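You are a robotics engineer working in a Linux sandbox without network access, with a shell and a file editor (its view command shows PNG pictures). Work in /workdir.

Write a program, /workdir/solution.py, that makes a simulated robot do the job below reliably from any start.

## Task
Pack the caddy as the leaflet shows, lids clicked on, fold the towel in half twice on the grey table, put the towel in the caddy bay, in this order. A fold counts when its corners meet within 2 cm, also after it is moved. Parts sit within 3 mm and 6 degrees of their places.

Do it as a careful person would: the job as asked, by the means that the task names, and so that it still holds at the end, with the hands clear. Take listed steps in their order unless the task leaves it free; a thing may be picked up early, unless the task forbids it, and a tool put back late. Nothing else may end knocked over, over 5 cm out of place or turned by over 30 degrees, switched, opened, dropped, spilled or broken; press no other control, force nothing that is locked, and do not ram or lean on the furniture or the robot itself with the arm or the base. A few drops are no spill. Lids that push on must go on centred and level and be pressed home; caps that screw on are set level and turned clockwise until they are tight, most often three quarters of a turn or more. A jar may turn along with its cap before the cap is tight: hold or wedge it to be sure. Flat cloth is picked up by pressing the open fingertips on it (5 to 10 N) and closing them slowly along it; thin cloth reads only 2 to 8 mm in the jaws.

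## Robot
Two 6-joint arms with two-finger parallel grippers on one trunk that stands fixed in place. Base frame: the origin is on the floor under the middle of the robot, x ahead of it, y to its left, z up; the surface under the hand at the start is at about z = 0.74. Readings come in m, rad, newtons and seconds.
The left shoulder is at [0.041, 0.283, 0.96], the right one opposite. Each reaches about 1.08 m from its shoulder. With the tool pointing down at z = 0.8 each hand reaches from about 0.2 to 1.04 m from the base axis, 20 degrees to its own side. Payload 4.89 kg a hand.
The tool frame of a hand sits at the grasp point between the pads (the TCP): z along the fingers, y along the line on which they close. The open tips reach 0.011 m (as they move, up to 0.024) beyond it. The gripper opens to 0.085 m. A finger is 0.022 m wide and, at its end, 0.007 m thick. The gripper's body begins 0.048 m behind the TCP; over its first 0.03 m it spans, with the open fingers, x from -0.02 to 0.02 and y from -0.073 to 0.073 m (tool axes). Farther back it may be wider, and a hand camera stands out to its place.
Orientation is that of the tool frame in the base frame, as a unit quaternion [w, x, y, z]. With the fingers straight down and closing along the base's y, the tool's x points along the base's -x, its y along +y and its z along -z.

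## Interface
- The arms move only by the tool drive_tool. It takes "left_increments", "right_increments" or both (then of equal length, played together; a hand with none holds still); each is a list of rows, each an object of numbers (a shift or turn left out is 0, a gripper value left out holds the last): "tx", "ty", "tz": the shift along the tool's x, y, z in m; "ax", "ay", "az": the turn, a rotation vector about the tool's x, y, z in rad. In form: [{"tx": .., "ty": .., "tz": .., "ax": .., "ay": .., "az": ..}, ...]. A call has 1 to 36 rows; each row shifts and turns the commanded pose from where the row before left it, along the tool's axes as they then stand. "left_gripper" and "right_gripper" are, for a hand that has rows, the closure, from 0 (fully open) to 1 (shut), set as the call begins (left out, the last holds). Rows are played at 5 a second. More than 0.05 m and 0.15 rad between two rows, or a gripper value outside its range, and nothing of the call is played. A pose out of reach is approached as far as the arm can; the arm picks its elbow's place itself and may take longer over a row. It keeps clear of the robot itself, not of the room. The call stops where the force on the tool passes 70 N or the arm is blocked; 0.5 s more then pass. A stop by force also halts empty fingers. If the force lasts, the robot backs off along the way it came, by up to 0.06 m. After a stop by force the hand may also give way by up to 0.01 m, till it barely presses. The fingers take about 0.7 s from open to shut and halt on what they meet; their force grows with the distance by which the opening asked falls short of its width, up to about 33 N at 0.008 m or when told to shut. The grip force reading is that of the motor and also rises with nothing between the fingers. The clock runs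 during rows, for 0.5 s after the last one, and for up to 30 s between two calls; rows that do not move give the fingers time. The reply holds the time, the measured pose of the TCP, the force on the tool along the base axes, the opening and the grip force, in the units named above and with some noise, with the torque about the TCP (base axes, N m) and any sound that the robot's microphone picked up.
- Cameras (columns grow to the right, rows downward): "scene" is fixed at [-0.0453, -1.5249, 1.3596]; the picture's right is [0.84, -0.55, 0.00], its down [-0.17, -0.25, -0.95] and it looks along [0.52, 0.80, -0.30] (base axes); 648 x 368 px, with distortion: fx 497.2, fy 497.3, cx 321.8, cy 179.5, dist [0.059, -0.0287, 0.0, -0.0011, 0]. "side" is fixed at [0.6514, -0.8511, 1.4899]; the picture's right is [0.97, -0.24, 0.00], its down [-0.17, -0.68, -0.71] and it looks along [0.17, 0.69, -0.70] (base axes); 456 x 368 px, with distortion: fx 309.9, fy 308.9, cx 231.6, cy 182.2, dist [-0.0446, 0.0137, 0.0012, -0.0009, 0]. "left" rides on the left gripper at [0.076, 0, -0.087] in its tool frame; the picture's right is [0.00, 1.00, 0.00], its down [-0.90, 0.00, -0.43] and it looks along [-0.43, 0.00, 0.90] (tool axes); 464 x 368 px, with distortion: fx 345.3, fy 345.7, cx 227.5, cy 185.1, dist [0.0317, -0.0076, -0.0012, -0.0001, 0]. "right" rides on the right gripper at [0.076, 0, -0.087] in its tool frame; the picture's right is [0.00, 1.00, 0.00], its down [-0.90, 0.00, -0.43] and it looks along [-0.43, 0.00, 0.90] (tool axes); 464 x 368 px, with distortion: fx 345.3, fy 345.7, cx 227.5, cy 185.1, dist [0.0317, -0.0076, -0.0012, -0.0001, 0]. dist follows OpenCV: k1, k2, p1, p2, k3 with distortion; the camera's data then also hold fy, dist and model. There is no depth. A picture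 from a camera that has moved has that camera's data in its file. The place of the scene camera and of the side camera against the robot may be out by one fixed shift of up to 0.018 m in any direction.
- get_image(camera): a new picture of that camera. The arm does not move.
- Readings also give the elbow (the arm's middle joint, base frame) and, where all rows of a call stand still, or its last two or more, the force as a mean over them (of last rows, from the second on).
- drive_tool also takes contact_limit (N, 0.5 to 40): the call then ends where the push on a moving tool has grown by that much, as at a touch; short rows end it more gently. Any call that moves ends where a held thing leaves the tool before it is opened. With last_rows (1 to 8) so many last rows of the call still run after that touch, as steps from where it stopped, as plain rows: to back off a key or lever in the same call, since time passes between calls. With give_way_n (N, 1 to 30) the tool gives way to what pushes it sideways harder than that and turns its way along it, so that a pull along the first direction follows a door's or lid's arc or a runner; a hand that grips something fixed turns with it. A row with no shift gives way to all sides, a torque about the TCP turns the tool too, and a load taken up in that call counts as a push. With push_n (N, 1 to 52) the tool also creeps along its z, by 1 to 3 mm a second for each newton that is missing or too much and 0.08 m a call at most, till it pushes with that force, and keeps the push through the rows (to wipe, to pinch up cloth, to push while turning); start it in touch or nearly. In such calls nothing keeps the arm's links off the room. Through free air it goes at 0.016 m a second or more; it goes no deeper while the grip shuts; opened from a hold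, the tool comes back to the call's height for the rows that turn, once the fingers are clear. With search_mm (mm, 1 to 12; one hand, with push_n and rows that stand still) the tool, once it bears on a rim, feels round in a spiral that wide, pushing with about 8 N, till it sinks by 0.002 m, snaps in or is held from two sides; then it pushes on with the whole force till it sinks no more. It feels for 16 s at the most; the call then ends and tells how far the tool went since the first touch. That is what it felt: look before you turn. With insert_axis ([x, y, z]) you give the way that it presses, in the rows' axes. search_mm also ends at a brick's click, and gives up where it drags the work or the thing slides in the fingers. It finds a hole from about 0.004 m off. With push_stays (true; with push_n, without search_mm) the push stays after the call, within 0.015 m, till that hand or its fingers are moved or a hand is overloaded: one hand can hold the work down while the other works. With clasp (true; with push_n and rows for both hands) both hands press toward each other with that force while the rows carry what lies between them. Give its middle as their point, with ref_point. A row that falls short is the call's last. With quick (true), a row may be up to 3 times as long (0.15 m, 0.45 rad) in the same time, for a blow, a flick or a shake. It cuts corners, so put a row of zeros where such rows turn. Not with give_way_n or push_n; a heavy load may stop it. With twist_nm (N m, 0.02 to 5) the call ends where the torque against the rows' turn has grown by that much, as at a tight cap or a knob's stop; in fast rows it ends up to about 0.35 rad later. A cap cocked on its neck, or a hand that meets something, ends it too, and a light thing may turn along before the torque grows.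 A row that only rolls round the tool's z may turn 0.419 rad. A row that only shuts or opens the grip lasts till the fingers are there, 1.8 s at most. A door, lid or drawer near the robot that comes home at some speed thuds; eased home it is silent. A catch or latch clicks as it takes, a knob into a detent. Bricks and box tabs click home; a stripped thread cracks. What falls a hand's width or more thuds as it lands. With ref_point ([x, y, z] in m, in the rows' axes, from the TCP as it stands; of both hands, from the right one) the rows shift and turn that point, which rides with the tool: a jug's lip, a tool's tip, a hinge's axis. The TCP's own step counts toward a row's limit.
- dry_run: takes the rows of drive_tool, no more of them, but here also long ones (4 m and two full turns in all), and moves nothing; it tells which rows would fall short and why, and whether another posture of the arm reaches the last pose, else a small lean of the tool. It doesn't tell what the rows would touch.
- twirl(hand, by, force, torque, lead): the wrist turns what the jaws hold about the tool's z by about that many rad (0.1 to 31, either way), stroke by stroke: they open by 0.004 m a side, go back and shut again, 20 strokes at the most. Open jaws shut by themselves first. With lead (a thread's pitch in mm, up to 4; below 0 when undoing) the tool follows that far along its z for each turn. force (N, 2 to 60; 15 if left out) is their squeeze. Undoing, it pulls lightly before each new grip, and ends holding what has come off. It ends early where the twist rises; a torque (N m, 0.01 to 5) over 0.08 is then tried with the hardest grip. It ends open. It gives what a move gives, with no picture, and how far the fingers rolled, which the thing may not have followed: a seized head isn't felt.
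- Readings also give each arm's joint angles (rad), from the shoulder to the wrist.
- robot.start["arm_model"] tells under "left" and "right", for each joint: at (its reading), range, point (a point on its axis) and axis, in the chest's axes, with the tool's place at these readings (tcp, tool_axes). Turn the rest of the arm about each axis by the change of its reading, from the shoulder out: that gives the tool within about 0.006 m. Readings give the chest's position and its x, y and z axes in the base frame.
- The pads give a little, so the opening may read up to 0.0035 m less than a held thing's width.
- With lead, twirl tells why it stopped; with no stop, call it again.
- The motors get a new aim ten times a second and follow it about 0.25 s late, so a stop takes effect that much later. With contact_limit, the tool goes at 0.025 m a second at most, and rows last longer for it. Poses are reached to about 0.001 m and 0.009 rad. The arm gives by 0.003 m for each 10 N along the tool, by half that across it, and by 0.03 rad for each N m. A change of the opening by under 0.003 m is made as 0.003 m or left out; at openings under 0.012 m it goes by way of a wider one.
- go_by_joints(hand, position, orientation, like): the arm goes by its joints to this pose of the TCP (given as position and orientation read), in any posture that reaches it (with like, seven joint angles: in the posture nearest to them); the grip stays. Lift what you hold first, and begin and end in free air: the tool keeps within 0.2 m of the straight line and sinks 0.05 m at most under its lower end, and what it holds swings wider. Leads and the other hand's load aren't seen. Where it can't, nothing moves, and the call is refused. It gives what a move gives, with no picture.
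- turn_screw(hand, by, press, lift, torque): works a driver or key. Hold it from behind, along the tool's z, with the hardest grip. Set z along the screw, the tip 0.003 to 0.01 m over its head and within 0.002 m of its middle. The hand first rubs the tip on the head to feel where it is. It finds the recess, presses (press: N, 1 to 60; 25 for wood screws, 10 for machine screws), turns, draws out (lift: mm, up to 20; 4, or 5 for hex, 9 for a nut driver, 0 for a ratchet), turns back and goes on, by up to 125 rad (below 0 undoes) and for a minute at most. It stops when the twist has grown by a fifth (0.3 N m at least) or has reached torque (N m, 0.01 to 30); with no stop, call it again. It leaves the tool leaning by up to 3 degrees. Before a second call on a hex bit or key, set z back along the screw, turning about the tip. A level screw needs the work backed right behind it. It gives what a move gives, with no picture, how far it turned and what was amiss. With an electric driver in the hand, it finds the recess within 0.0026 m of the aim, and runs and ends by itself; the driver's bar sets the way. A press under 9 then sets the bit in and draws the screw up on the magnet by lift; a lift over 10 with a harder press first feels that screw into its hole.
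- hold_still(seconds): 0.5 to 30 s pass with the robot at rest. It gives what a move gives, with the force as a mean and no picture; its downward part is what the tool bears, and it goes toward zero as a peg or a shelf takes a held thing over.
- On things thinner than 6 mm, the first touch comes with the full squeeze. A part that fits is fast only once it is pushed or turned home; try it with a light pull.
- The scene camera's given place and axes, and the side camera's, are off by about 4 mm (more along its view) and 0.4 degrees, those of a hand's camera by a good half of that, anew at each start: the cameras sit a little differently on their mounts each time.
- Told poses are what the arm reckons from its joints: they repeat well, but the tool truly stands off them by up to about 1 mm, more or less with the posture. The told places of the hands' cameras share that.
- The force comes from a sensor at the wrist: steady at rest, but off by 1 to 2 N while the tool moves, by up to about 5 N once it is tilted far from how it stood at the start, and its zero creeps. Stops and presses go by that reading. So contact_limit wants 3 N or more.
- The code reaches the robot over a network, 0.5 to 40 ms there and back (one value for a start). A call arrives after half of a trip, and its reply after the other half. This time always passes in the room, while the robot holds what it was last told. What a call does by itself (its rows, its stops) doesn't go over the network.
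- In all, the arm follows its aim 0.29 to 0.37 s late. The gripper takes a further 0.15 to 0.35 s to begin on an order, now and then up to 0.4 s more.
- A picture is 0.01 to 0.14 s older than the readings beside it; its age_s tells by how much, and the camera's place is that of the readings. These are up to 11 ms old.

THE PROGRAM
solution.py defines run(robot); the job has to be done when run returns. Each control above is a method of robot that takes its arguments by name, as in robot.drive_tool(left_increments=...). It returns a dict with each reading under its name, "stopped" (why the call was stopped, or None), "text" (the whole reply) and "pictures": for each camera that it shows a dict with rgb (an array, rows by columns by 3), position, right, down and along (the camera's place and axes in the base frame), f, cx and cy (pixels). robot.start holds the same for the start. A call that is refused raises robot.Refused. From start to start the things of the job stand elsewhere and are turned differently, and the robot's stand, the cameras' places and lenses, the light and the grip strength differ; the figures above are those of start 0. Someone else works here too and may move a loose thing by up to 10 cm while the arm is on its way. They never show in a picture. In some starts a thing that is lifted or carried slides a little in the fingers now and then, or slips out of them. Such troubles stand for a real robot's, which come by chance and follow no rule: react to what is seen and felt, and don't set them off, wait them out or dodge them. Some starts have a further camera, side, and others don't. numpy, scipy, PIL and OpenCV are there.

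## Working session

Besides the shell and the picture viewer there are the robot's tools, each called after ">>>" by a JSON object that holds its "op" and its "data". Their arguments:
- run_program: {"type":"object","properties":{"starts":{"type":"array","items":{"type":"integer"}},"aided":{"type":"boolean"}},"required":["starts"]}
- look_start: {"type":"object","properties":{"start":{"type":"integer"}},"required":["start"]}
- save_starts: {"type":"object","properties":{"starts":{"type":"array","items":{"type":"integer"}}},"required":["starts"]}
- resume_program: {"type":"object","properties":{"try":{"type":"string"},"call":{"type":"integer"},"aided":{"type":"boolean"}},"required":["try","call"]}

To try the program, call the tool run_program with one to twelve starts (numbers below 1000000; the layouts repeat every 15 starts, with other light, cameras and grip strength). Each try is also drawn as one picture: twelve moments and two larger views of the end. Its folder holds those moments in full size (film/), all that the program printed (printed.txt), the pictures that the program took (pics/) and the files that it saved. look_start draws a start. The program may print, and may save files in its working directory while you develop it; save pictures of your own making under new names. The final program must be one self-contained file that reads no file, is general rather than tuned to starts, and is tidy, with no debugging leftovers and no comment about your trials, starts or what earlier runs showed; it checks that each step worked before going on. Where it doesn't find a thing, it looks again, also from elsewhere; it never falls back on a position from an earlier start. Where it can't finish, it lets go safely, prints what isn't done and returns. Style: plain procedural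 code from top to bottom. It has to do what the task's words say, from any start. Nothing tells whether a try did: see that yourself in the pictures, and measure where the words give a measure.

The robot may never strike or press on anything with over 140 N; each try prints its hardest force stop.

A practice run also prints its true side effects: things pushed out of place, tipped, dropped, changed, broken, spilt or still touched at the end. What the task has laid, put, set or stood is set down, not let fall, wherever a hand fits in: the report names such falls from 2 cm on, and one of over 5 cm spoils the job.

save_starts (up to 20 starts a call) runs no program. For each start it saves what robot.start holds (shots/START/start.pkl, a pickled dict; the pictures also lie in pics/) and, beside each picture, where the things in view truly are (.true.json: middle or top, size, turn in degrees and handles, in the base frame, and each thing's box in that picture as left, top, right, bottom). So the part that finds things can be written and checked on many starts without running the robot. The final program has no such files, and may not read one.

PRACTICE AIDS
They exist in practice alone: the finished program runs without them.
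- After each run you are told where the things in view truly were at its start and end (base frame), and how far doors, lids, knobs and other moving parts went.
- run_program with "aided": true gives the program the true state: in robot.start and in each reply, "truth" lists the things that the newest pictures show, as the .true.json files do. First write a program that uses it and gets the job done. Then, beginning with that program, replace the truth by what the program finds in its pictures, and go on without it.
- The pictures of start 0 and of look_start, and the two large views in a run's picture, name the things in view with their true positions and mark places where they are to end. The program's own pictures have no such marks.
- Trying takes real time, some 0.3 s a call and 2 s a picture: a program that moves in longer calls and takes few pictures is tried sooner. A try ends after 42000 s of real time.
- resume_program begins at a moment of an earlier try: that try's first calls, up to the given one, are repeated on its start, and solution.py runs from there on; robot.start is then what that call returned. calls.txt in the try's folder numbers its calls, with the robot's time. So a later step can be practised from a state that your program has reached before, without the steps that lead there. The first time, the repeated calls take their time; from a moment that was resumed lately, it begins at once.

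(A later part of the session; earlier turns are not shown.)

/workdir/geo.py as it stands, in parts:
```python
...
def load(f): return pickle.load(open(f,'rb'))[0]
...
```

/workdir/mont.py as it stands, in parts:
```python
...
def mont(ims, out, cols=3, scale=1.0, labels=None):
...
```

```bash
cd /workdir && for s in 123 124 16 18 19 3 33 4 48 49 64; do echo "== $s"; grep -E 'variant|flattening|PEEK (spread|flattened|back|fold1|over|fold2|end)|Trying|lower corners|rectangle' runs/043_start$s/log.txt | cut -c1-230; done
```

```text
== 123
[  24.0 c19] PACKED variant 2
[ 121.9 c83] PEEK spread [[576, 166, -11], [574, -110, -9], [970, -96, 24], [981, 136, 15]] d [276, 474, 407, 398, 476, 232] open 0.9300 top 39 tips []
[ 135.1 c91] flattening 0.0058 0.0
[ 138.7 c95] PEEK flattened [[576, 166, -12], [574, -110, -9], [970, -96, 23], [985, 141, 11]] d [276, 474, 410, 398, 482, 238] open 0.9300 top 39 tips []
[ 170.5 c115] lower corners [[0.5810000000000027, 0.1560000000000008], [0.581, -0.11949999999999944]]
[ 170.5 c116] PEEK back [[595, 151, 69], [594, -112, 65], [585, -118, -3], [586, 154, -2]] d [263, 279, 72, 69, 274, 272] open 0.4700 top 71 tips [[610, 122, 55], [610, -83, 54]]
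[ 172.6 c118] PEEK over [[598, 151, 31], [599, -113, 31], [585, -119, -2], [586, 154, -1]] d [264, 272, 34, 36, 269, 273] open 0.4800 top 43 tips [[619, 122, 28], [619, -84, 28]]
[ 180.7 c124] PEEK fold1 [[589, 154, 8], [584, -116, 9], [585, -119, -2], [585, 155, -1]] d [270, 273, 10, 11, 271, 274] open 0.4800 top 43 tips []
[ 180.7 c124] rectangle [0.206  0.2734 0.2092 0.2778] ledges [0.0005 0.004 ] angle 0.0000
[ 218.4 c147] PEEK over [[597, -103, 31], [586, -117, 10], [585, -120, -1], [598, -107, 52]] d [28, 38, 21, 11, 45, 56] open 0.2400 top 52 tips [[610, -78, 33], [766, -85, 22]]
[ 230.8 c157] PEEK fold2 [[590, -111, 16], [588, -118, 10], [587, -121, 2], [594, -115, 27]] d [9, 17, 12, 9, 18, 27] open 0.2600 top 51 tips []
[ 230.8 c157] rectangle [0.2064 0.1517 0.209  0.1423] ledges [0.007 0.01 ] angle 1.5074
[ 264.6 c173] PEEK end [[801, -544, 20], [799, -545, 13], [801, -550, 7], [793, -542, 31]] d [7, 14, 14, 8, 19, 27] open 0.2500 top 49 tips []
[ 264.6 c173] rectangle [0.2023 0.1401 0.2044 0.1342] ledges [0.011 0.003] angle -6.1691
== 124
[  25.1 c19] PACKED variant 1
[ 119.9 c82] PEEK spread [[574, 151, -8], [581, -123, 6], [961, -100, 11], [982, 139, 15]] d [274, 462, 409, 381, 479, 240] open 0.9000 top 39 tips []
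[ 133.7 c90] flattening 0.0059 0.0032
[ 137.2 c94] PEEK flattened [[574, 151, -8], [581, -123, 6], [961, -100, 11], [981, 139, 3]] d [274, 462, 407, 381, 478, 240] open 0.9100 top 38 tips []
[ 177.8 c120] lower corners [[0.5780000000000025, 0.1590000000000008], [0.5819999999999999, -0.12099999999999944]]
[ 177.8 c121] PEEK back [[594, 150, 69], [600, -112, 72], [587, -121, 0], [577, 153, 1]] d [262, 280, 70, 74, 275, 274] open 0.4900 top 72 tips [[611, 122, 54], [609, -83, 54]]
[ 180.0 c123] PEEK over [[592, 148, 35], [604, -116, 40], [587, -121, 0], [577, 153, 2]] d [264, 271, 37, 44, 273, 274] open 0.4900 top 49 tips [[614, 120, 28], [622, -86, 28]]
[ 188.2 c129] PEEK fold1 [[577, 152, 5], [593, -120, 15], [587, -121, 1], [578, 153, -1]] d [273, 273, 6, 15, 274, 274] open 0.4900 top 49 tips []
[ 188.2 c129] rectangle [0.224  0.2659 0.209  0.2789] ledges [0.    0.004] angle 3.4833
[ 225.3 c152] PEEK over [[602, -106, 35], [594, -109, 14], [586, -109, 2], [608, -104, 56]] d [23, 37, 22, 14, 45, 59] open 0.2200 top 59 tips [[616, -81, 33], [780, -71, 25]]
[ 239.7 c162] PEEK fold2 [[594, -113, 18], [591, -110, 12], [585, -110, 1], [603, -118, 26]] d [7, 19, 13, 13, 20, 32] open 0.2300 top 56 tips []
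[ 239.7 c162] rectangle [0.2143 0.1337 0.222  0.14  ] ledges [0.    0.014] angle -0.3166
[ 273.2 c178] PEEK end [[797, -545, 19], [793, -550, 15], [789, -557, 7], [799, -534, 28]] d [8, 19, 14, 11, 21, 33] open 0.2600 top 41 tips []
[ 273.2 c178] rectangle [0.2133 0.1403 0.2094 0.1334] ledges [0.    0.013] angle -9.0700
== 16
[  24.0 c19] PACKED variant 1
[ 108.9 c76] Trying again: the towel slipped or caught: stopped in row 17 (left hand): the force on the tool passed its limit at 70 N (the readings are from after the stop); the commanded pose is now the measured one
[ 224.6 c144] PEEK spread [[577, 164, -8], [580, -113, -15], [979, -103, 17], [983, 138, 19]] d [277, 483, 408, 400, 476, 241] open 0.9600 top 45 tips []
[ 238.1 c152] flattening 0.0052 0.0029
[ 241.6 c156] PEEK flattened [[577, 164, -8], [580, -113, -15], [979, -103, 17], [983, 139, 6]] d [277, 483, 407, 400, 476, 242] open 0.9500 top 45 tips []
[ 273.0 c176] lower corners [[0.5740000000000002, 0.1590000000000008], [0.5771666666666666, -0.11999999999999944]]
[ 273.0 c177] PEEK back [[593, 151, 63], [596, -110, 69], [585, -117, -8], [578, 153, -4]] d [261, 277, 69, 78, 274, 270] open 0.5200 top 69 tips [[610, 122, 53], [610, -83, 52]]
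[ 275.2 c179] PEEK over [[586, 149, 27], [592, -112, 36], [584, -117, -8], [578, 153, -4]] d [261, 268, 32, 45, 268, 270] open 0.5200 top 37 tips [[606, 121, 28], [613, -85, 28]]
[ 283.5 c185] PEEK fold1 [[579, 153, 3], [579, -115, 1], [585, -118, -8], [579, 154, -5]] d [268, 271, 8, 11, 269, 272] open 0.5200 top 14 tips []
[ 283.5 c185] rectangle [0.209  0.2807 0.208  0.2787] ledges [0.0025 0.    ] angle 0.0000
[ 320.6 c208] PEEK over [[585, -104, 39], [579, -115, 1], [584, -118, -7], [592, -105, 53]] d [40, 48, 16, 10, 55, 62] open 0.2400 top 53 tips [[605, -78, 34], [765, -88, 21]]
[ 332.9 c218] PEEK fold2 [[578, -110, 14], [579, -115, 2], [584, -118, -7], [583, -118, 23]] d [13, 23, 13, 11, 22, 30] open 0.2600 top 40 tips []
[ 332.9 c218] rectangle [0.2155 0.1497 0.2179 0.138 ] ledges [0.002 0.006] angle 0.0000
== 18
[  24.3 c19] PACKED variant 1
[ 123.9 c83] PEEK spread [[575, 166, -2], [581, -110, -14], [970, -104, 16], [977, 144, 20]] d [276, 479, 403, 390, 472, 248] open 0.9300 top 39 tips []
[ 137.2 c91] flattening 0.0054 0.0024
[ 140.7 c95] PEEK flattened [[575, 166, -2], [581, -110, -14], [970, -107, 15], [978, 147, 14]] d [276, 480, 404, 390, 474, 254] open 0.9300 top 39 tips []
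[ 172.5 c115] lower corners [[0.5740000000000015, 0.1640000000000008], [0.577, -0.11499999999999944]]
[ 172.5 c116] PEEK back [[598, 152, 66], [596, -110, 71], [585, -113, -7], [583, 158, -7]] d [262, 275, 75, 79, 279, 271] open 0.5000 top 71 tips [[611, 122, 54], [611, -83, 54]]
[ 174.7 c118] PEEK over [[586, 156, 31], [590, -107, 37], [584, -113, -7], [583, 158, -7]] d [263, 272, 38, 45, 269, 271] open 0.5000 top 37 tips [[605, 126, 29], [611, -80, 29]]
[ 182.8 c124] PEEK fold1 [[580, 157, 7], [581, -114, 3], [584, -113, -7], [583, 159, -7]] d [271, 270, 14, 10, 273, 272] open 0.5000 top 28 tips []
[ 182.8 c124] rectangle [0.211  0.2753 0.208  0.2793] ledges [0.     0.0015] angle 0.0000
[ 220.1 c147] PEEK over [[588, -99, 39], [580, -113, 3], [584, -112, -7], [595, -101, 55]] d [39, 48, 18, 11, 55, 64] open 0.2400 top 55 tips [[606, -76, 33], [767, -81, 23]]
[ 232.7 c157] PEEK fold2 [[582, -108, 14], [580, -113, 4], [584, -112, -7], [589, -117, 30]] d [11, 21, 20, 12, 28, 38] open 0.2500 top 40 tips []
[ 232.7 c157] rectangle [0.2171 0.1467 0.2217 0.1403] ledges [0.001 0.008] angle 0.0000
[ 266.6 c173] PEEK end [[793, -550, 18], [790, -550, 13], [789, -553, 7], [793, -543, 34]] d [6, 12, 17, 7, 22, 29] open 0.2500 top 45 tips []
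[ 266.6 c173] rectangle [0.2044 0.1382 0.2053 0.1286] ledges [0.0015 0.    ] angle -9.9009
== 19
[  24.8 c19] PACKED variant 2
[ 125.2 c82] PEEK spread [[577, 163, -2], [575, -113, 1], [968, -87, 12], [985, 138, 19]] d [276, 464, 409, 394, 481, 226] open 0.9100 top 48 tips []
[ 138.5 c90] flattening 0.0051 0.0
[ 142.1 c94] PEEK flattened [[577, 163, -2], [575, -113, 1], [968, -87, 11], [988, 143, 14]] d [276, 464, 412, 394, 486, 231] open 0.9200 top 47 tips []
[ 174.4 c114] lower corners [[0.5639999999999978, 0.14533333333333412], [0.5779999999999995, -0.13499999999999945]]
[ 174.4 c115] PEEK back [[600, 151, 67], [596, -112, 71], [585, -136, -6], [578, 136, -22]] d [263, 297, 93, 81, 265, 273] open 0.5100 top 72 tips [[610, 122, 56], [610, -83, 55]]
[ 189.1 c123] lower corners [[0.5741666666666665, 0.1600000000000008], [0.5750000000000001, -0.11999999999999944]]
[ 189.1 c124] PEEK back [[599, 151, 63], [596, -112, 71], [583, -119, -9], [580, 155, -5]] d [263, 280, 71, 81, 278, 274] open 0.5100 top 71 tips [[610, 122, 54], [610, -82, 54]]
[ 191.3 c126] PEEK over [[586, 150, 31], [588, -115, 39], [582, -119, -9], [580, 155, -5]] d [265, 272, 37, 49, 274, 274] open 0.5100 top 39 tips [[601, 121, 28], [609, -85, 28]]
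[ 199.5 c132] PEEK fold1 [[583, 154, 6], [576, -115, 10], [583, -119, -9], [580, 155, -5]] d [269, 273, 11, 21, 270, 274] open 0.5100 top 16 tips []
[ 199.5 c132] rectangle [0.2061 0.2789 0.21   0.2786] ledges [0.     0.0025] angle -0.7902
[ 238.0 c155] PEEK over [[584, -99, 39], [577, -115, 11], [582, -120, -8], [590, -104, 51]] d [33, 52, 14, 20, 43, 62] open 0.2400 top 51 tips [[603, -76, 33], [757, -89, 22]]
[ 250.5 c165] PEEK fold2 [[576, -101, 14], [577, -116, 11], [583, -120, -8], [580, -110, 26]] d [15, 30, 16, 20, 16, 36] open 0.2500 top 44 tips []
[ 250.5 c165] rectangle [0.2158 0.1456 0.2198 0.1419] ledges [0.0095 0.0055] angle -2.2906
[ 284.2 c181] PEEK end [[791, -551, 20], [800, -551, 16], [801, -553, 7], [788, -550, 34]] d [10, 17, 14, 9, 22, 30] open 0.2600 top 42 tips []
[ 284.2 c181] rectangle [0.2069 0.1376 0.2059 0.1328] ledges [0.012 0.   ] angle -6.4802
== 3
[  25.8 c19] PACKED variant 2
[  76.0 c53] Trying again: the towel isn't in the fingers
[ 194.3 c123] PEEK spread [[971, -95, 19], [955, 146, 3], [567, 115, -33], [576, -154, 3]] d [242, 458, 400, 391, 483, 272] open 0.9000 top 39 tips []
[ 208.9 c131] flattening 0.0055 0.0
[ 212.6 c135] PEEK flattened [[970, -95, 19], [953, 140, 3], [567, 115, -33], [576, -154, 3]] d [236, 457, 399, 388, 478, 272] open 0.8900 top 39 tips []
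[ 286.6 c173] lower corners [[0.5758333333333318, 0.1580000000000008], [0.577, -0.12099999999999944]]
[ 286.6 c174] PEEK back [[585, -118, -7], [580, 155, 11], [596, 153, 70], [605, -109, 72]] d [274, 282, 82, 61, 272, 262] open 0.5000 top 72 tips [[610, 123, 53], [610, -82, 53]]
[ 288.9 c176] PEEK over [[585, -118, -7], [580, 155, 11], [590, 150, 41], [598, -112, 43]] d [274, 272, 52, 32, 270, 262] open 0.5000 top 43 tips [[610, 120, 28], [612, -86, 28]]
[ 297.6 c182] PEEK fold1 [[584, -118, -7], [579, 156, 7], [577, 155, 14], [578, -112, 14]] d [274, 274, 23, 7, 268, 267] open 0.5100 top 34 tips []
[ 297.6 c182] rectangle [0.2114 0.2808 0.21   0.2804] ledges [0.0015 0.001 ] angle 0.3898
== 33
[  24.7 c19] PACKED variant 2
[ 122.2 c83] PEEK spread [[572, 162, 0], [578, -114, -15], [972, -99, 19], [976, 139, 18]] d [276, 478, 405, 396, 473, 238] open 0.9300 top 41 tips []
[ 135.9 c91] flattening 0.0067 0.0
[ 140.1 c95] PEEK flattened [[572, 162, 0], [578, -114, -15], [972, -99, 19], [981, 146, 12]] d [276, 478, 409, 396, 480, 245] open 0.9300 top 41 tips []
[ 171.9 c115] lower corners [[0.5739999999999991, 0.1600000000000008], [0.5761666666666667, -0.11799999999999944]]
[ 171.9 c116] PEEK back [[596, 154, 65], [596, -111, 70], [585, -115, -9], [581, 154, -7]] d [265, 279, 74, 80, 276, 269] open 0.5100 top 70 tips [[609, 123, 52], [609, -83, 54]]
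[ 174.1 c118] PEEK over [[590, 154, 35], [591, -111, 36], [585, -115, -9], [580, 154, -7]] d [265, 273, 43, 46, 269, 269] open 0.5100 top 37 tips [[607, 123, 29], [611, -83, 28]]
[ 182.4 c124] PEEK fold1 [[577, 155, 10], [579, -115, 1], [586, -116, -9], [580, 155, -6]] d [270, 272, 16, 12, 270, 271] open 0.5100 top 14 tips []
[ 182.4 c124] rectangle [0.208  0.2763 0.207  0.2777] ledges [0.001  0.0025] angle 0.0000
[ 220.3 c147] PEEK over [[592, -101, 24], [579, -115, 2], [585, -115, -9], [592, -104, 53]] d [29, 37, 29, 13, 54, 63] open 0.2400 top 54 tips [[603, -75, 33], [762, -85, 22]]
[ 232.9 c157] PEEK fold2 [[578, -107, 8], [579, -115, 1], [585, -116, -9], [580, -116, 28]] d [11, 20, 22, 12, 27, 37] open 0.2600 top 40 tips []
[ 232.9 c157] rectangle [0.2134 0.149  0.2179 0.139 ] ledges [0.003 0.002] angle 0.0000
[ 263.6 c173] PEEK end [[798, -557, 17], [795, -553, 12], [798, -550, 7], [794, -554, 34]] d [7, 12, 18, 7, 22, 28] open 0.2600 top 44 tips []
[ 263.6 c173] rectangle [0.2106 0.1391 0.2079 0.1334] ledges [0.0065 0.    ] angle -10.3108
== 4
[  25.7 c19] PACKED variant 2
[ 125.9 c82] PEEK spread [[574, 155, -8], [579, -119, 3], [972, -107, 21], [975, 138, 20]] d [274, 477, 402, 394, 472, 245] open 0.9100 top 46 tips []
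[ 139.4 c90] flattening 0.0056 0.0
[ 143.1 c94] PEEK flattened [[574, 155, -8], [579, -119, 3], [971, -107, 22], [982, 139, 11]] d [274, 477, 409, 393, 479, 246] open 0.9000 top 46 tips []
[ 175.7 c114] lower corners [[0.5750000000000002, 0.1580000000000008], [0.58, -0.12299999999999944]]
[ 175.7 c115] PEEK back [[595, 150, 72], [599, -112, 70], [585, -121, -3], [581, 153, -6]] d [262, 281, 79, 75, 276, 274] open 0.5000 top 72 tips [[610, 123, 54], [610, -82, 56]]
[ 177.9 c117] PEEK over [[586, 145, 37], [601, -118, 38], [585, -121, -3], [581, 152, -6]] d [263, 269, 44, 44, 274, 273] open 0.5000 top 38 tips [[608, 118, 29], [618, -89, 28]]
[ 186.6 c123] PEEK fold1 [[578, 151, 3], [580, -116, 11], [585, -121, -3], [581, 153, -7]] d [267, 272, 11, 16, 270, 274] open 0.5100 top 13 tips []
[ 186.6 c123] rectangle [0.2081 0.281  0.2071 0.2805] ledges [0.001  0.0005] angle 0.3745
[ 240.6 c157] PEEK over [[591, -106, 44], [578, -114, 10], [584, -119, -5], [601, -98, 68]] d [37, 51, 27, 17, 64, 78] open 0.2400 top 68 tips [[607, -64, 33], [765, -88, 22]]
[ 254.3 c167] PEEK fold2 [[580, -107, 14], [579, -115, 10], [583, -119, -4], [587, -116, 27]] d [9, 22, 17, 15, 19, 31] open 0.2600 top 40 tips []
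[ 254.3 c167] rectangle [0.2168 0.1489 0.2165 0.1384] ledges [0.0035 0.0075] angle -1.3972
[ 289.1 c183] PEEK end [[791, -559, 19], [797, -563, 14], [798, -557, 7], [796, -548, 33]] d [9, 14, 18, 9, 24, 28] open 0.2600 top 44 tips []
[ 289.1 c183] rectangle [0.2107 0.1375 0.2053 0.1289] ledges [0.002 0.008] angle -8.9406
== 48
[  25.1 c19] PACKED variant 1
[ 125.9 c82] PEEK spread [[575, 153, -12], [576, -123, 0], [975, -102, 14], [982, 141, 13]] d [276, 475, 408, 400, 484, 243] open 0.9200 top 46 tips []
[ 139.0 c90] flattening 0.0057 0.0042
[ 142.3 c94] PEEK flattened [[575, 153, -12], [576, -123, 0], [974, -102, 14], [981, 140, 3]] d [276, 474, 406, 399, 483, 242] open 0.9200 top 46 tips []
[ 174.1 c114] lower corners [[0.5790000000000003, 0.1580000000000008], [0.5838333333333333, -0.11799999999999944]]
[ 174.1 c115] PEEK back [[592, 151, 66], [602, -113, 73], [589, -117, 1], [582, 155, 2]] d [264, 276, 65, 73, 278, 272] open 0.4700 top 73 tips [[610, 121, 53], [610, -84, 53]]
[ 188.6 c123] lower corners [[0.5739999999999998, 0.1580000000000008], [0.573, -0.11799999999999944]]
[ 188.6 c124] PEEK back [[591, 151, 66], [602, -112, 72], [583, -116, -9], [577, 156, 0]] d [263, 277, 68, 83, 279, 272] open 0.5000 top 72 tips [[610, 123, 54], [611, -82, 53]]
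[ 190.8 c126] PEEK over [[584, 151, 32], [593, -112, 43], [582, -116, -9], [577, 156, 0]] d [263, 270, 33, 53, 272, 272] open 0.5000 top 43 tips [[608, 123, 29], [610, -83, 29]]
[ 199.1 c132] PEEK fold1 [[576, 155, 3], [579, -116, 12], [583, -116, -9], [578, 156, -2]] d [271, 271, 5, 21, 272, 272] open 0.5000 top 35 tips []
[ 199.1 c132] rectangle [0.2139 0.2853 0.208  0.2804] ledges [0.    0.002] angle 1.1691
[ 236.0 c155] PEEK over [[584, -102, 39], [580, -116, 12], [582, -116, -8], [589, -109, 48]] d [31, 49, 12, 20, 38, 57] open 0.2200 top 51 tips [[606, -77, 33], [767, -88, 25]]
[ 251.3 c165] PEEK fold2 [[576, -107, 16], [578, -115, 13], [581, -115, -9], [584, -119, 15]] d [9, 27, 14, 22, 7, 25] open 0.2400 top 51 tips []
[ 251.3 c165] rectangle [0.2207 0.1427 0.2245 0.1387] ledges [0.     0.0095] angle -2.3215
[ 283.0 c181] PEEK end [[793, -547, 23], [801, -548, 15], [802, -554, 7], [803, -536, 23]] d [11, 20, 15, 10, 15, 24] open 0.2500 top 51 tips []
[ 283.0 c181] rectangle [0.2099 0.1413 0.2063 0.1261] ledges [0.003 0.01 ] angle -7.1774
== 49
[  26.0 c19] PACKED variant 2
[ 124.4 c82] PEEK spread [[575, 152, -9], [580, -122, 5], [970, -101, 19], [980, 137, 20]] d [274, 470, 406, 391, 477, 238] open 0.9100 top 51 tips []
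[ 138.9 c90] flattening 0.0060 0.0
[ 142.5 c94] PEEK flattened [[576, 152, -9], [580, -122, 5], [969, -103, 19], [981, 134, 11]] d [274, 469, 406, 390, 476, 237] open 0.9100 top 48 tips []
[ 173.8 c114] lower corners [[0.5769999999999992, 0.1530000000000008], [0.581, -0.12499999999999944]]
[ 173.8 c115] PEEK back [[594, 151, 66], [601, -113, 69], [586, -124, -2], [582, 149, -5]] d [264, 283, 72, 73, 273, 273] open 0.5000 top 70 tips [[611, 122, 52], [612, -82, 53]]
[ 175.9 c117] PEEK over [[588, 143, 32], [601, -121, 39], [586, -124, -2], [582, 148, -5]] d [264, 269, 38, 44, 273, 272] open 0.5000 top 39 tips [[611, 116, 28], [618, -90, 28]]
[ 184.2 c123] PEEK fold1 [[581, 148, 3], [581, -118, 13], [586, -125, -1], [582, 149, -5]] d [266, 273, 8, 16, 268, 274] open 0.5000 top 14 tips []
[ 184.2 c123] rectangle [0.2097 0.2797 0.2087 0.28  ] ledges [0.0005 0.    ] angle 0.6931
[ 221.5 c146] PEEK over [[588, -104, 39], [579, -117, 13], [584, -123, -3], [595, -108, 51]] d [30, 46, 14, 18, 42, 57] open 0.2400 top 51 tips [[608, -82, 33], [769, -87, 22]]
[ 233.8 c156] PEEK fold2 [[583, -112, 18], [580, -117, 13], [584, -123, -2], [589, -120, 26]] d [8, 23, 13, 17, 16, 29] open 0.2500 top 42 tips []
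[ 233.8 c156] rectangle [0.2173 0.1476 0.2182 0.138 ] ledges [0.0025 0.008 ] angle -0.9392
[ 268.8 c172] PEEK end [[799, -554, 21], [800, -554, 14], [804, -550, 7], [797, -551, 32]] d [7, 15, 12, 9, 18, 26] open 0.2500 top 44 tips []
[ 268.8 c172] rectangle [0.2098 0.1366 0.2087 0.1293] ledges [0.005 0.   ] angle -6.2189
== 64
[  24.3 c19] PACKED variant 2
[ 121.5 c82] PEEK spread [[575, 157, -6], [579, -119, 8], [975, -104, 12], [971, 138, 28]] d [276, 478, 398, 396, 469, 243] open 0.9200 top 39 tips []
[ 135.5 c90] flattening 0.0059 0.0
[ 138.9 c94] PEEK flattened [[575, 157, -6], [579, -119, 8], [976, -104, 12], [977, 133, 18]] d [276, 479, 403, 397, 471, 237] open 0.9200 top 39 tips []
[ 170.4 c114] lower corners [[0.5820000000000008, 0.17600000000000082], [0.5680000000000001, -0.10133333333333276]]
[ 170.4 c115] PEEK back [[594, 151, 65], [601, -107, 64], [583, -98, -22], [585, 171, -5]] d [258, 264, 73, 88, 287, 270] open 0.5100 top 68 tips [[610, 122, 53], [610, -82, 53]]
[ 185.0 c123] lower corners [[0.573, 0.1580000000000008], [0.5709999999999998, -0.12099999999999944]]
[ 185.0 c124] PEEK back [[596, 154, 69], [601, -107, 62], [582, -119, -11], [581, 151, -12]] d [261, 285, 82, 76, 269, 270] open 0.4900 top 72 tips [[610, 124, 56], [610, -82, 52]]
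[ 187.1 c126] PEEK over [[589, 149, 32], [584, -112, 33], [582, -119, -11], [581, 151, -12]] d [261, 272, 45, 45, 267, 270] open 0.4900 top 36 tips [[610, 120, 28], [597, -87, 28]]
[ 195.8 c132] PEEK fold1 [[578, 152, 6], [579, -114, 8], [581, -120, -10], [580, 151, -12]] d [266, 272, 18, 19, 266, 271] open 0.4900 top 16 tips []
[ 195.8 c132] rectangle [0.2109 0.2805 0.2093 0.2791] ledges [0.0035 0.0035] angle 0.6636
[ 233.8 c155] PEEK over [[584, -105, 33], [578, -113, 8], [579, -119, -10], [587, -104, 55]] d [27, 45, 22, 19, 49, 67] open 0.2300 top 55 tips [[601, -78, 33], [762, -87, 23]]
[ 246.2 c165] PEEK fold2 [[575, -106, 12], [579, -113, 8], [579, -119, -9], [579, -115, 31]] d [9, 25, 21, 18, 23, 40] open 0.2500 top 44 tips []
[ 246.2 c165] rectangle [0.2201 0.1502 0.2204 0.1373] ledges [0.003 0.001] angle 0.0000
[ 279.8 c181] PEEK end [[790, -555, 18], [796, -552, 13], [801, -558, 7], [791, -548, 37]] d [8, 16, 20, 10, 25, 33] open 0.2600 top 46 tips []
[ 279.8 c181] rectangle [0.2098 0.1382 0.2094 0.129 ] ledges [0.006  0.0015] angle -7.4015
```

```bash
cd /workdir && cat runs/042_start124/log.txt | cut -c1-250; ls runs/042_start124; cat mont.py
```

```text
[ 126.2 c4] tip [0.9815 0.1453]
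[ 131.3 c6] pressed 0.0060 [ 0.1 -0.5  1.8] [ 0.9686  0.139   0.7695  0.1451 -0.1469 -0.786 ]
[ 132.3 c8] PEEK closing [[576, 156, -12], [573, -118, 1], [974, -88, 9], [981, 143, 3]] d [274, 467, 405, 402, 484, 231] open 0.9300 top 41 tips []
[ 133.3 c10] PEEK closing [[576, 156, -12], [573, -118, 1], [974, -88, 9], [977, 138, 2]] d [274, 467, 402, 402, 478, 226] open 0.9300 top 41 tips []
[ 135.0 c12] PEEK closing [[576, 156, -12], [573, -118, 1], [974, -88, 9], [971, 131, 2]] d [274, 467, 396, 402, 469, 219] open 0.9200 top 41 tips []
[ 136.0 c14] PEEK closing [[576, 156, -12], [573, -118, 1], [974, -88, 9], [967, 128, 2]] d [274, 467, 392, 402, 464, 216] open 0.9200 top 41 tips []
[ 136.0 c14] reads 0.0025
[ 139.5 c17] PEEK creased [[576, 156, -12], [573, -118, 1], [974, -88, 9], [981, 143, 3]] d [274, 467, 405, 402, 484, 231] open 0.9300 top 40 tips []
[ 142.7 c19] PEEK after [[576, 156, -12], [573, -118, 1], [974, -88, 9], [981, 143, 3]] d [274, 467, 405, 402, 484, 231] open 0.9300 top 40 tips []
[ 147.0 c21] PEEK after2 [[576, 156, -12], [573, -118, 1], [974, -88, 9], [981, 143, 3]] d [274, 467, 405, 402, 484, 231] open 0.9300 top 40 tips []
[ 150.0 c23] tip [0.9771 0.1462]
[ 155.0 c25] pressed 0.0057 [0.1 0.1 1.9] [ 0.9651  0.1419  0.7695  0.1502 -0.145  -0.7887]
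[ 156.0 c27] PEEK closing [[576, 156, -12], [573, -118, 1], [974, -88, 9], [981, 143, 3]] d [274, 467, 405, 402, 484, 231] open 0.9300 top 40 tips []
[ 157.0 c29] PEEK closing [[576, 156, -12], [573, -118, 1], [974, -88, 9], [976, 138, 3]] d [274, 467, 401, 402, 477, 226] open 0.9300 top 40 tips []
[ 158.6 c31] PEEK closing [[576, 156, -12], [573, -118, 1], [974, -88, 9], [974, 136, 2]] d [274, 467, 399, 402, 475, 224] open 0.9200 top 40 tips []
[ 160.3 c33] PEEK closing [[576, 156, -12], [573, -118, 1], [974, -88, 9], [968, 130, 2]] d [274, 467, 393, 402, 466, 218] open 0.9200 top 40 tips []
[ 160.3 c33] reads 0.0015
[ 163.6 c36] PEEK creased [[576, 156, -12], [573, -118, 1], [974, -88, 9], [979, 144, 4]] d [274, 467, 403, 402, 483, 232] open 0.9300 top 40 tips []
[ 166.8 c38] PEEK afterb [[576, 156, -12], [573, -118, 1], [974, -88, 9], [979, 144, 4]] d [274, 467, 403, 402, 483, 232] open 0.9300 top 40 tips []
[ 171.0 c40] PEEK afterb2 [[576, 156, -12], [573, -118, 1], [974, -88, 9], [979, 144, 4]] d [274, 467, 403, 402, 483, 232] open 0.9300 top 40 tips []
[ 171.0 c40] wall 117.7863
002_left__run.pkl
004_left_edge_near.pkl
008_right_closing.png
010_right_closing.png
012_right_closing.png
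014_right_closing.png
017_right_creased.png
019_left_after.png
021_left_after2.png
023_left_edge_near.pkl
027_right_closing.png
029_right_closing.png
031_right_closing.png
033_right_closing.png
036_right_creased.png
038_left_afterb.png
040_left_afterb2.png
calls.txt
film
film.png
log.txt
pics
printed.txt
solution.py
import sys, cv2, numpy as np
def mont(ims, out, cols=3, scale=1.0, labels=None):
    ims=[cv2.imread(i) if isinstance(i,str) else i for i in ims]
    ims=[cv2.resize(i,None,fx=scale,fy=scale,interpolation=cv2.INTER_CUBIC if scale>1 else cv2.INTER_AREA) for i in ims]
    ims=[cv2.cvtColor(i,cv2.COLOR_GRAY2BGR) if i.ndim==2 else i for i in ims]
    h=max(i.shape[0] for i in ims); w=max(i.shape[1] for i in ims)
    rows=(len(ims)+cols-1)//cols
    M=np.zeros((rows*h,cols*w,3),np.uint8)
    for k,i in enumerate(ims):
        i=i.copy()
        if labels: cv2.putText(i,str(labels[k]),(4,14),cv2.FONT_HERSHEY_SIMPLEX,0.5,(0,255,255),1,cv2.LINE_AA)
        M[k//cols*h:k//cols*h+i.shape[0],k%cols*w:k%cols*w+i.shape[1]]=i
    cv2.imwrite(out,M)
if __name__=='__main__':
    f=sys.argv[4:]
    mont(f,sys.argv[1],int(sys.argv[2]),float(sys.argv[3]),[ '/'.join(x.split('/')[-3::2]) for x in f])
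```

```bash
cd /workdir && for s in 124 16 18 48 123 19 33 4 49 64; do echo "== $s"; grep -E 'variant| tip |flattening|PEEK (spread|shut|flattened)' runs/043_start$s/log.txt | cut -c1-230 | sed -e 's/d \[.*open/open/'; done; sed -n 1,80p src/a_head.py | grep -nE 'BITE|HEM|LAYER|OVERHANG|TOWEL|AJAR|LEVEL|ROLLS|DIAGONAL'; grep -n "def tip_reach" -A8 src/b_motion.py; ls runs/043_start18 | grep -E 'edge_near|shut|flattened'
```

```text
== 124
[  25.1 c19] PACKED variant 1
[ 119.9 c82] PEEK spreaopen 0.9000 top 39 tips []
[ 123.9 c84] tip [0.9821 0.1418]
[ 133.7 c90] flattening 0.0059 0.0032
[ 133.7 c91] PEEK shut [[574, 151, -8], [581, -123, 6], [961, -100, 11], [966, 126, 3]] open 0.9000 top 38 tips []
[ 137.2 c94] PEEK flatteneopen 0.9100 top 38 tips []
== 16
[  24.0 c19] PACKED variant 1
[ 224.6 c144] PEEK spreaopen 0.9600 top 45 tips []
[ 228.5 c146] tip [0.9823 0.1411]
[ 238.1 c152] flattening 0.0052 0.0029
[ 238.1 c153] PEEK shut [[577, 164, -8], [580, -113, -15], [979, -103, 17], [970, 128, 2]] open 0.9500 top 45 tips []
[ 241.6 c156] PEEK flatteneopen 0.9500 top 45 tips []
== 18
[  24.3 c19] PACKED variant 1
[ 123.9 c83] PEEK spreaopen 0.9300 top 39 tips []
[ 127.9 c85] tip [0.9746 0.147 ]
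[ 137.2 c91] flattening 0.0054 0.0024
[ 137.2 c92] PEEK shut [[575, 166, -2], [581, -110, -14], [970, -105, 16], [964, 130, 4]] open 0.9200 top 39 tips []
[ 140.7 c95] PEEK flatteneopen 0.9300 top 39 tips []
== 48
[  25.1 c19] PACKED variant 1
[ 125.9 c82] PEEK spreaopen 0.9200 top 46 tips []
[ 129.9 c84] tip [0.9816 0.1412]
[ 139.0 c90] flattening 0.0057 0.0042
[ 139.0 c91] PEEK shut [[575, 153, -12], [576, -123, 0], [974, -102, 15], [964, 124, 2]] open 0.9200 top 46 tips []
[ 142.3 c94] PEEK flatteneopen 0.9200 top 46 tips []
== 123
[  24.0 c19] PACKED variant 2
[ 121.9 c83] PEEK spreaopen 0.9300 top 39 tips []
[ 125.9 c85] tip [0.9794 0.1378]
[ 135.1 c91] flattening 0.0058 0.0
[ 135.1 c92] PEEK shut [[576, 166, -12], [574, -110, -9], [970, -96, 23], [974, 132, 6]] open 0.9200 top 39 tips []
[ 138.7 c95] PEEK flatteneopen 0.9300 top 39 tips []
== 19
[  24.8 c19] PACKED variant 2
[ 125.2 c82] PEEK spreaopen 0.9100 top 48 tips []
[ 129.3 c84] tip [0.9833 0.1393]
[ 138.5 c90] flattening 0.0051 0.0
[ 138.5 c91] PEEK shut [[577, 163, -2], [575, -113, 1], [968, -87, 11], [982, 139, 9]] open 0.9100 top 47 tips []
[ 142.1 c94] PEEK flatteneopen 0.9200 top 47 tips []
== 33
[  24.7 c19] PACKED variant 2
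[ 122.2 c83] PEEK spreaopen 0.9300 top 41 tips []
[ 126.4 c85] tip [0.976  0.1418]
[ 135.9 c91] flattening 0.0067 0.0
[ 135.9 c92] PEEK shut [[572, 162, 0], [578, -114, -15], [972, -99, 19], [970, 137, 3]] open 0.9200 top 41 tips []
[ 140.1 c95] PEEK flatteneopen 0.9300 top 41 tips []
== 4
[  25.7 c19] PACKED variant 2
[ 125.9 c82] PEEK spreaopen 0.9100 top 46 tips []
[ 130.1 c84] tip [0.9753 0.1404]
[ 139.4 c90] flattening 0.0056 0.0
[ 139.4 c91] PEEK shut [[574, 155, -8], [579, -119, 3], [971, -107, 23], [973, 134, 8]] open 0.9000 top 46 tips []
[ 143.1 c94] PEEK flatteneopen 0.9000 top 46 tips []
== 49
[  26.0 c19] PACKED variant 2
[ 124.4 c82] PEEK spreaopen 0.9100 top 51 tips []
[ 128.6 c84] tip [0.9809 0.1382]
[ 138.9 c90] flattening 0.0060 0.0
[ 138.9 c91] PEEK shut [[576, 152, -9], [580, -122, 5], [970, -102, 19], [976, 133, 4]] open 0.9100 top 49 tips []
[ 142.5 c94] PEEK flatteneopen 0.9100 top 48 tips []
== 64
[  24.3 c19] PACKED variant 2
[ 121.5 c82] PEEK spreaopen 0.9200 top 39 tips []
[ 125.6 c84] tip [0.9733 0.1444]
[ 135.5 c90] flattening 0.0059 0.0
[ 135.5 c91] PEEK shut [[575, 157, -6], [579, -119, 8], [975, -104, 12], [961, 126, 4]] open 0.9100 top 39 tips []
[ 138.9 c94] PEEK flatteneopen 0.9200 top 39 tips []
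48:TOWEL_LENGTH, TOWEL_WIDTH, LAYER = 0.414, 0.274, 0.005
49:DIAGONAL = np.hypot(TOWEL_LENGTH, TOWEL_WIDTH)
54:LEVEL = 68 * DEGREE
55:ROLLS = {"left": -np.pi / 2, "right": np.pi / 2}
56:OVERHANG, HEM_DEPTH, HEM_INSET, AJAR = 0.019, 0.026, 0.034, 0.028
57:BITE = 0.038
028_left_edge_near.pkl
044_right_edge_near.pkl
065_right_edge_near.pkl
085_left_edge_near.pkl
092_right_shut.png
095_right_flattened.png
135_right_edge_near.pkl
```

```bash
cd /workdir && cat > t_fl.py <<'E'
import glob,pickle,cv2,numpy as np
from mont import mont
ims=[];lab=[]
for s in (124,16,18,48,123,19,33,4):
    d='runs/043_start%d/'%s
    sh=sorted(glob.glob(d+'*shut.png'))[0]; n=int(sh.split('/')[-1][:3])
    f=[x for x in sorted(glob.glob(d+'*left_edge_near.pkl')) if int(x.split('/')[-1][:3])<n][-1]
    p=pickle.load(open(f,'rb'))[0]
    ims.append(np.ascontiguousarray(p['rgb'][:,:,::-1])); lab.append(str(s))
mont(ims,'v/fl.png',4,0.9,lab)
E
python3 t_fl.py
```

```text
(no output)
```

View /workdir/v/fl.png

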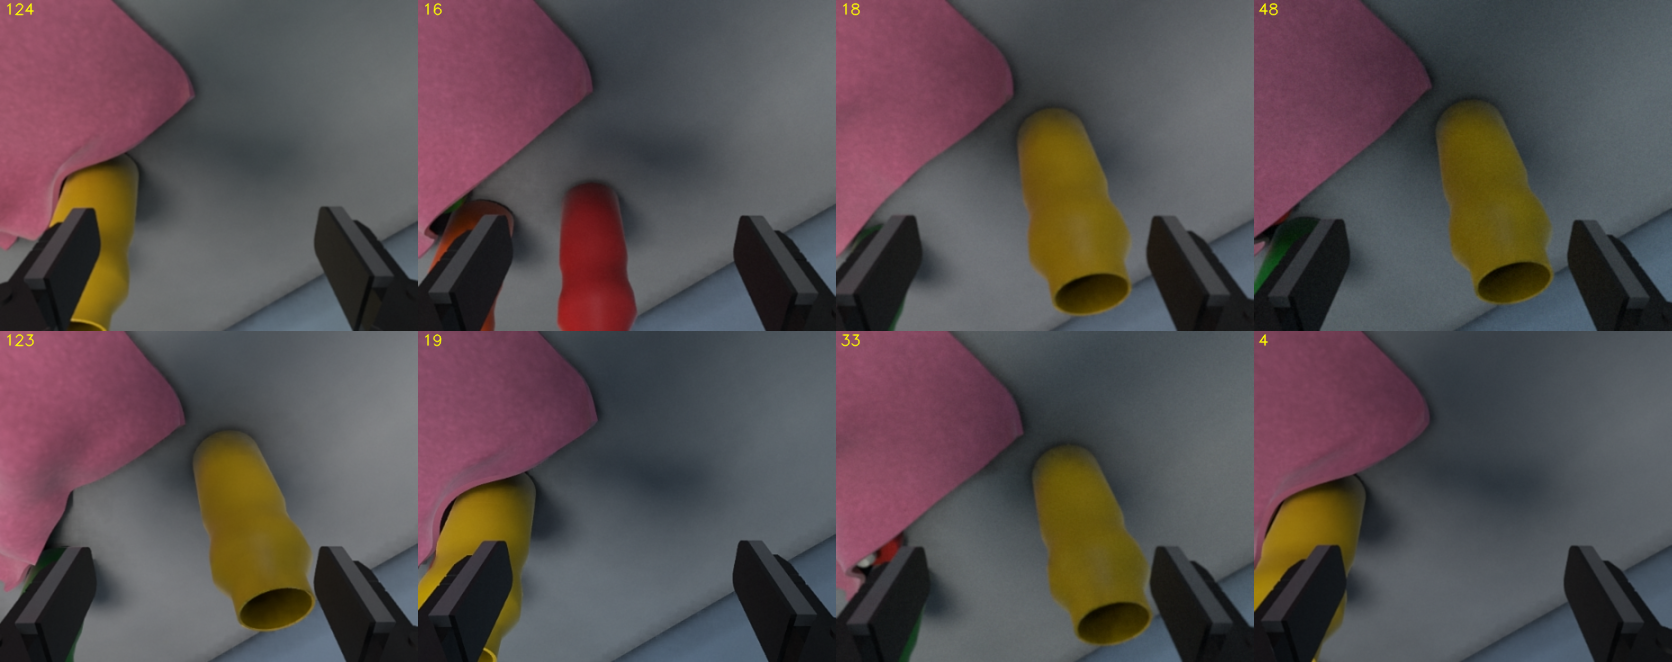

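```bash
cd /workdir && cat runs/033_start152/printed.txt; ls runs/033_start152 runs/033_start152/film; ls runs/033_start152/pics | grep png | tr '\n' ' '; cut -c1-260 runs/033_start152/calls.txt | tail -75
```

```text
Trying again: the grey divider slipped out of the fingers
Trying again: the fingers met something at the grey divider
Trying again: the fingers met something at the grey divider
Trying again: the fingers met something at the grey divider
Trying again: the fingers met something at the grey divider
Stopped: gave up after several tries
Not done: putting in the dividers; putting in the bottles; clicking the lids on; putting in the stopwatch; folding the towel and laying it in the bay
runs/033_start152:
calls.txt
film
film.png
pics
printed.txt
solution.py

runs/033_start152/film:
00_0s.png
01_15s.png
02_34s.png
03_45s.png
04_61s.png
05_80s.png
06_102s.png
07_124s.png
08_142s.png
09_161s.png
10_192s.png
11_203s.png
000_left.png 000_right.png 000_scene.png 000_side.png 003_right.png 006_right.png 008_right.png 011_right.png 013_right.png 016_right.png 018_right.png 020_right.png 023_right.png 025_right.png 028_right.png 040_right.png 043_right.png 044_left.png 046_right.png 049_right.png 051_right.png 054_right.png 056_right.png 059_right.png 061_right.png 064_right.png 066_right.png 075_right.png 077_right.png 080_right.png 082_right.png 084_right.png 087_right.png 089_right.png 098_right.png 100_right.png 102_right.png 105_right.png 107_right.png 109_right.png 112_right.png 121_right.png 123_right.png 125_right.png 127_right.png 130_right.png 132_right.png 134_right.png 142_right.png 45 72.2 s drive_tool
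46 72.2 s get_image
47 74.5 s drive_tool
48 74.6 s get_image
49 77.5 s drive_tool
50 77.5 s get_image
51 80.4 s drive_tool
52 80.5 s get_image
53 82.8 s drive_tool
54 82.8 s get_image
55 92.8 s drive_tool
56 93.7 s drive_tool
57 95.9 s drive_tool
58 96.8 s drive_tool
59 97.7 s drive_tool
60 101.6 s drive_tool
61 101.6 s get_image
62 105.4 s drive_tool
63 105.5 s get_image
64 107.6 s drive_tool
65 107.7 s get_image
66 110.0 s drive_tool
67 110.0 s get_image
68 113.1 s drive_tool
69 113.2 s get_image
70 116.1 s drive_tool
71 116.1 s get_image
72 118.4 s drive_tool
73 118.4 s get_image
74 124.5 s drive_tool
75 125.3 s drive_tool
76 127.7 s drive_tool
77 128.5 s drive_tool
78 129.4 s drive_tool
79 133.7 s drive_tool
80 133.8 s get_image
81 137.6 s drive_tool
82 137.6 s get_image
83 139.7 s drive_tool
84 139.8 s get_image
85 142.1 s drive_tool
86 142.1 s get_image
87 145.0 s drive_tool
88 145.1 s get_image
89 148.0 s drive_tool
90 148.0 s get_image
91 150.3 s drive_tool
92 150.3 s get_image
93 160.6 s drive_tool
94 161.5 s drive_tool
95 163.7 s drive_tool
96 164.6 s drive_tool
97 165.5 s drive_tool
98 169.6 s drive_tool
99 169.6 s get_image
100 173.4 s drive_tool
101 173.4 s get_image
102 175.6 s drive_tool
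103 175.6 s get_image
104 177.9 s drive_tool
105 178.0 s get_image
106 180.9 s drive_tool
107 180.9 s get_image
108 183.8 s drive_tool
109 183.8 s get_image
110 186.2 s drive_tool
111 186.2 s get_image
112 192.2 s drive_tool
113 193.1 s drive_tool
114 195.5 s drive_tool
115 196.4 s drive_tool
116 197.2 s drive_tool
117 201.7 s drive_tool
118 201.8 s get_image
119 202.8 s drive_tool
```

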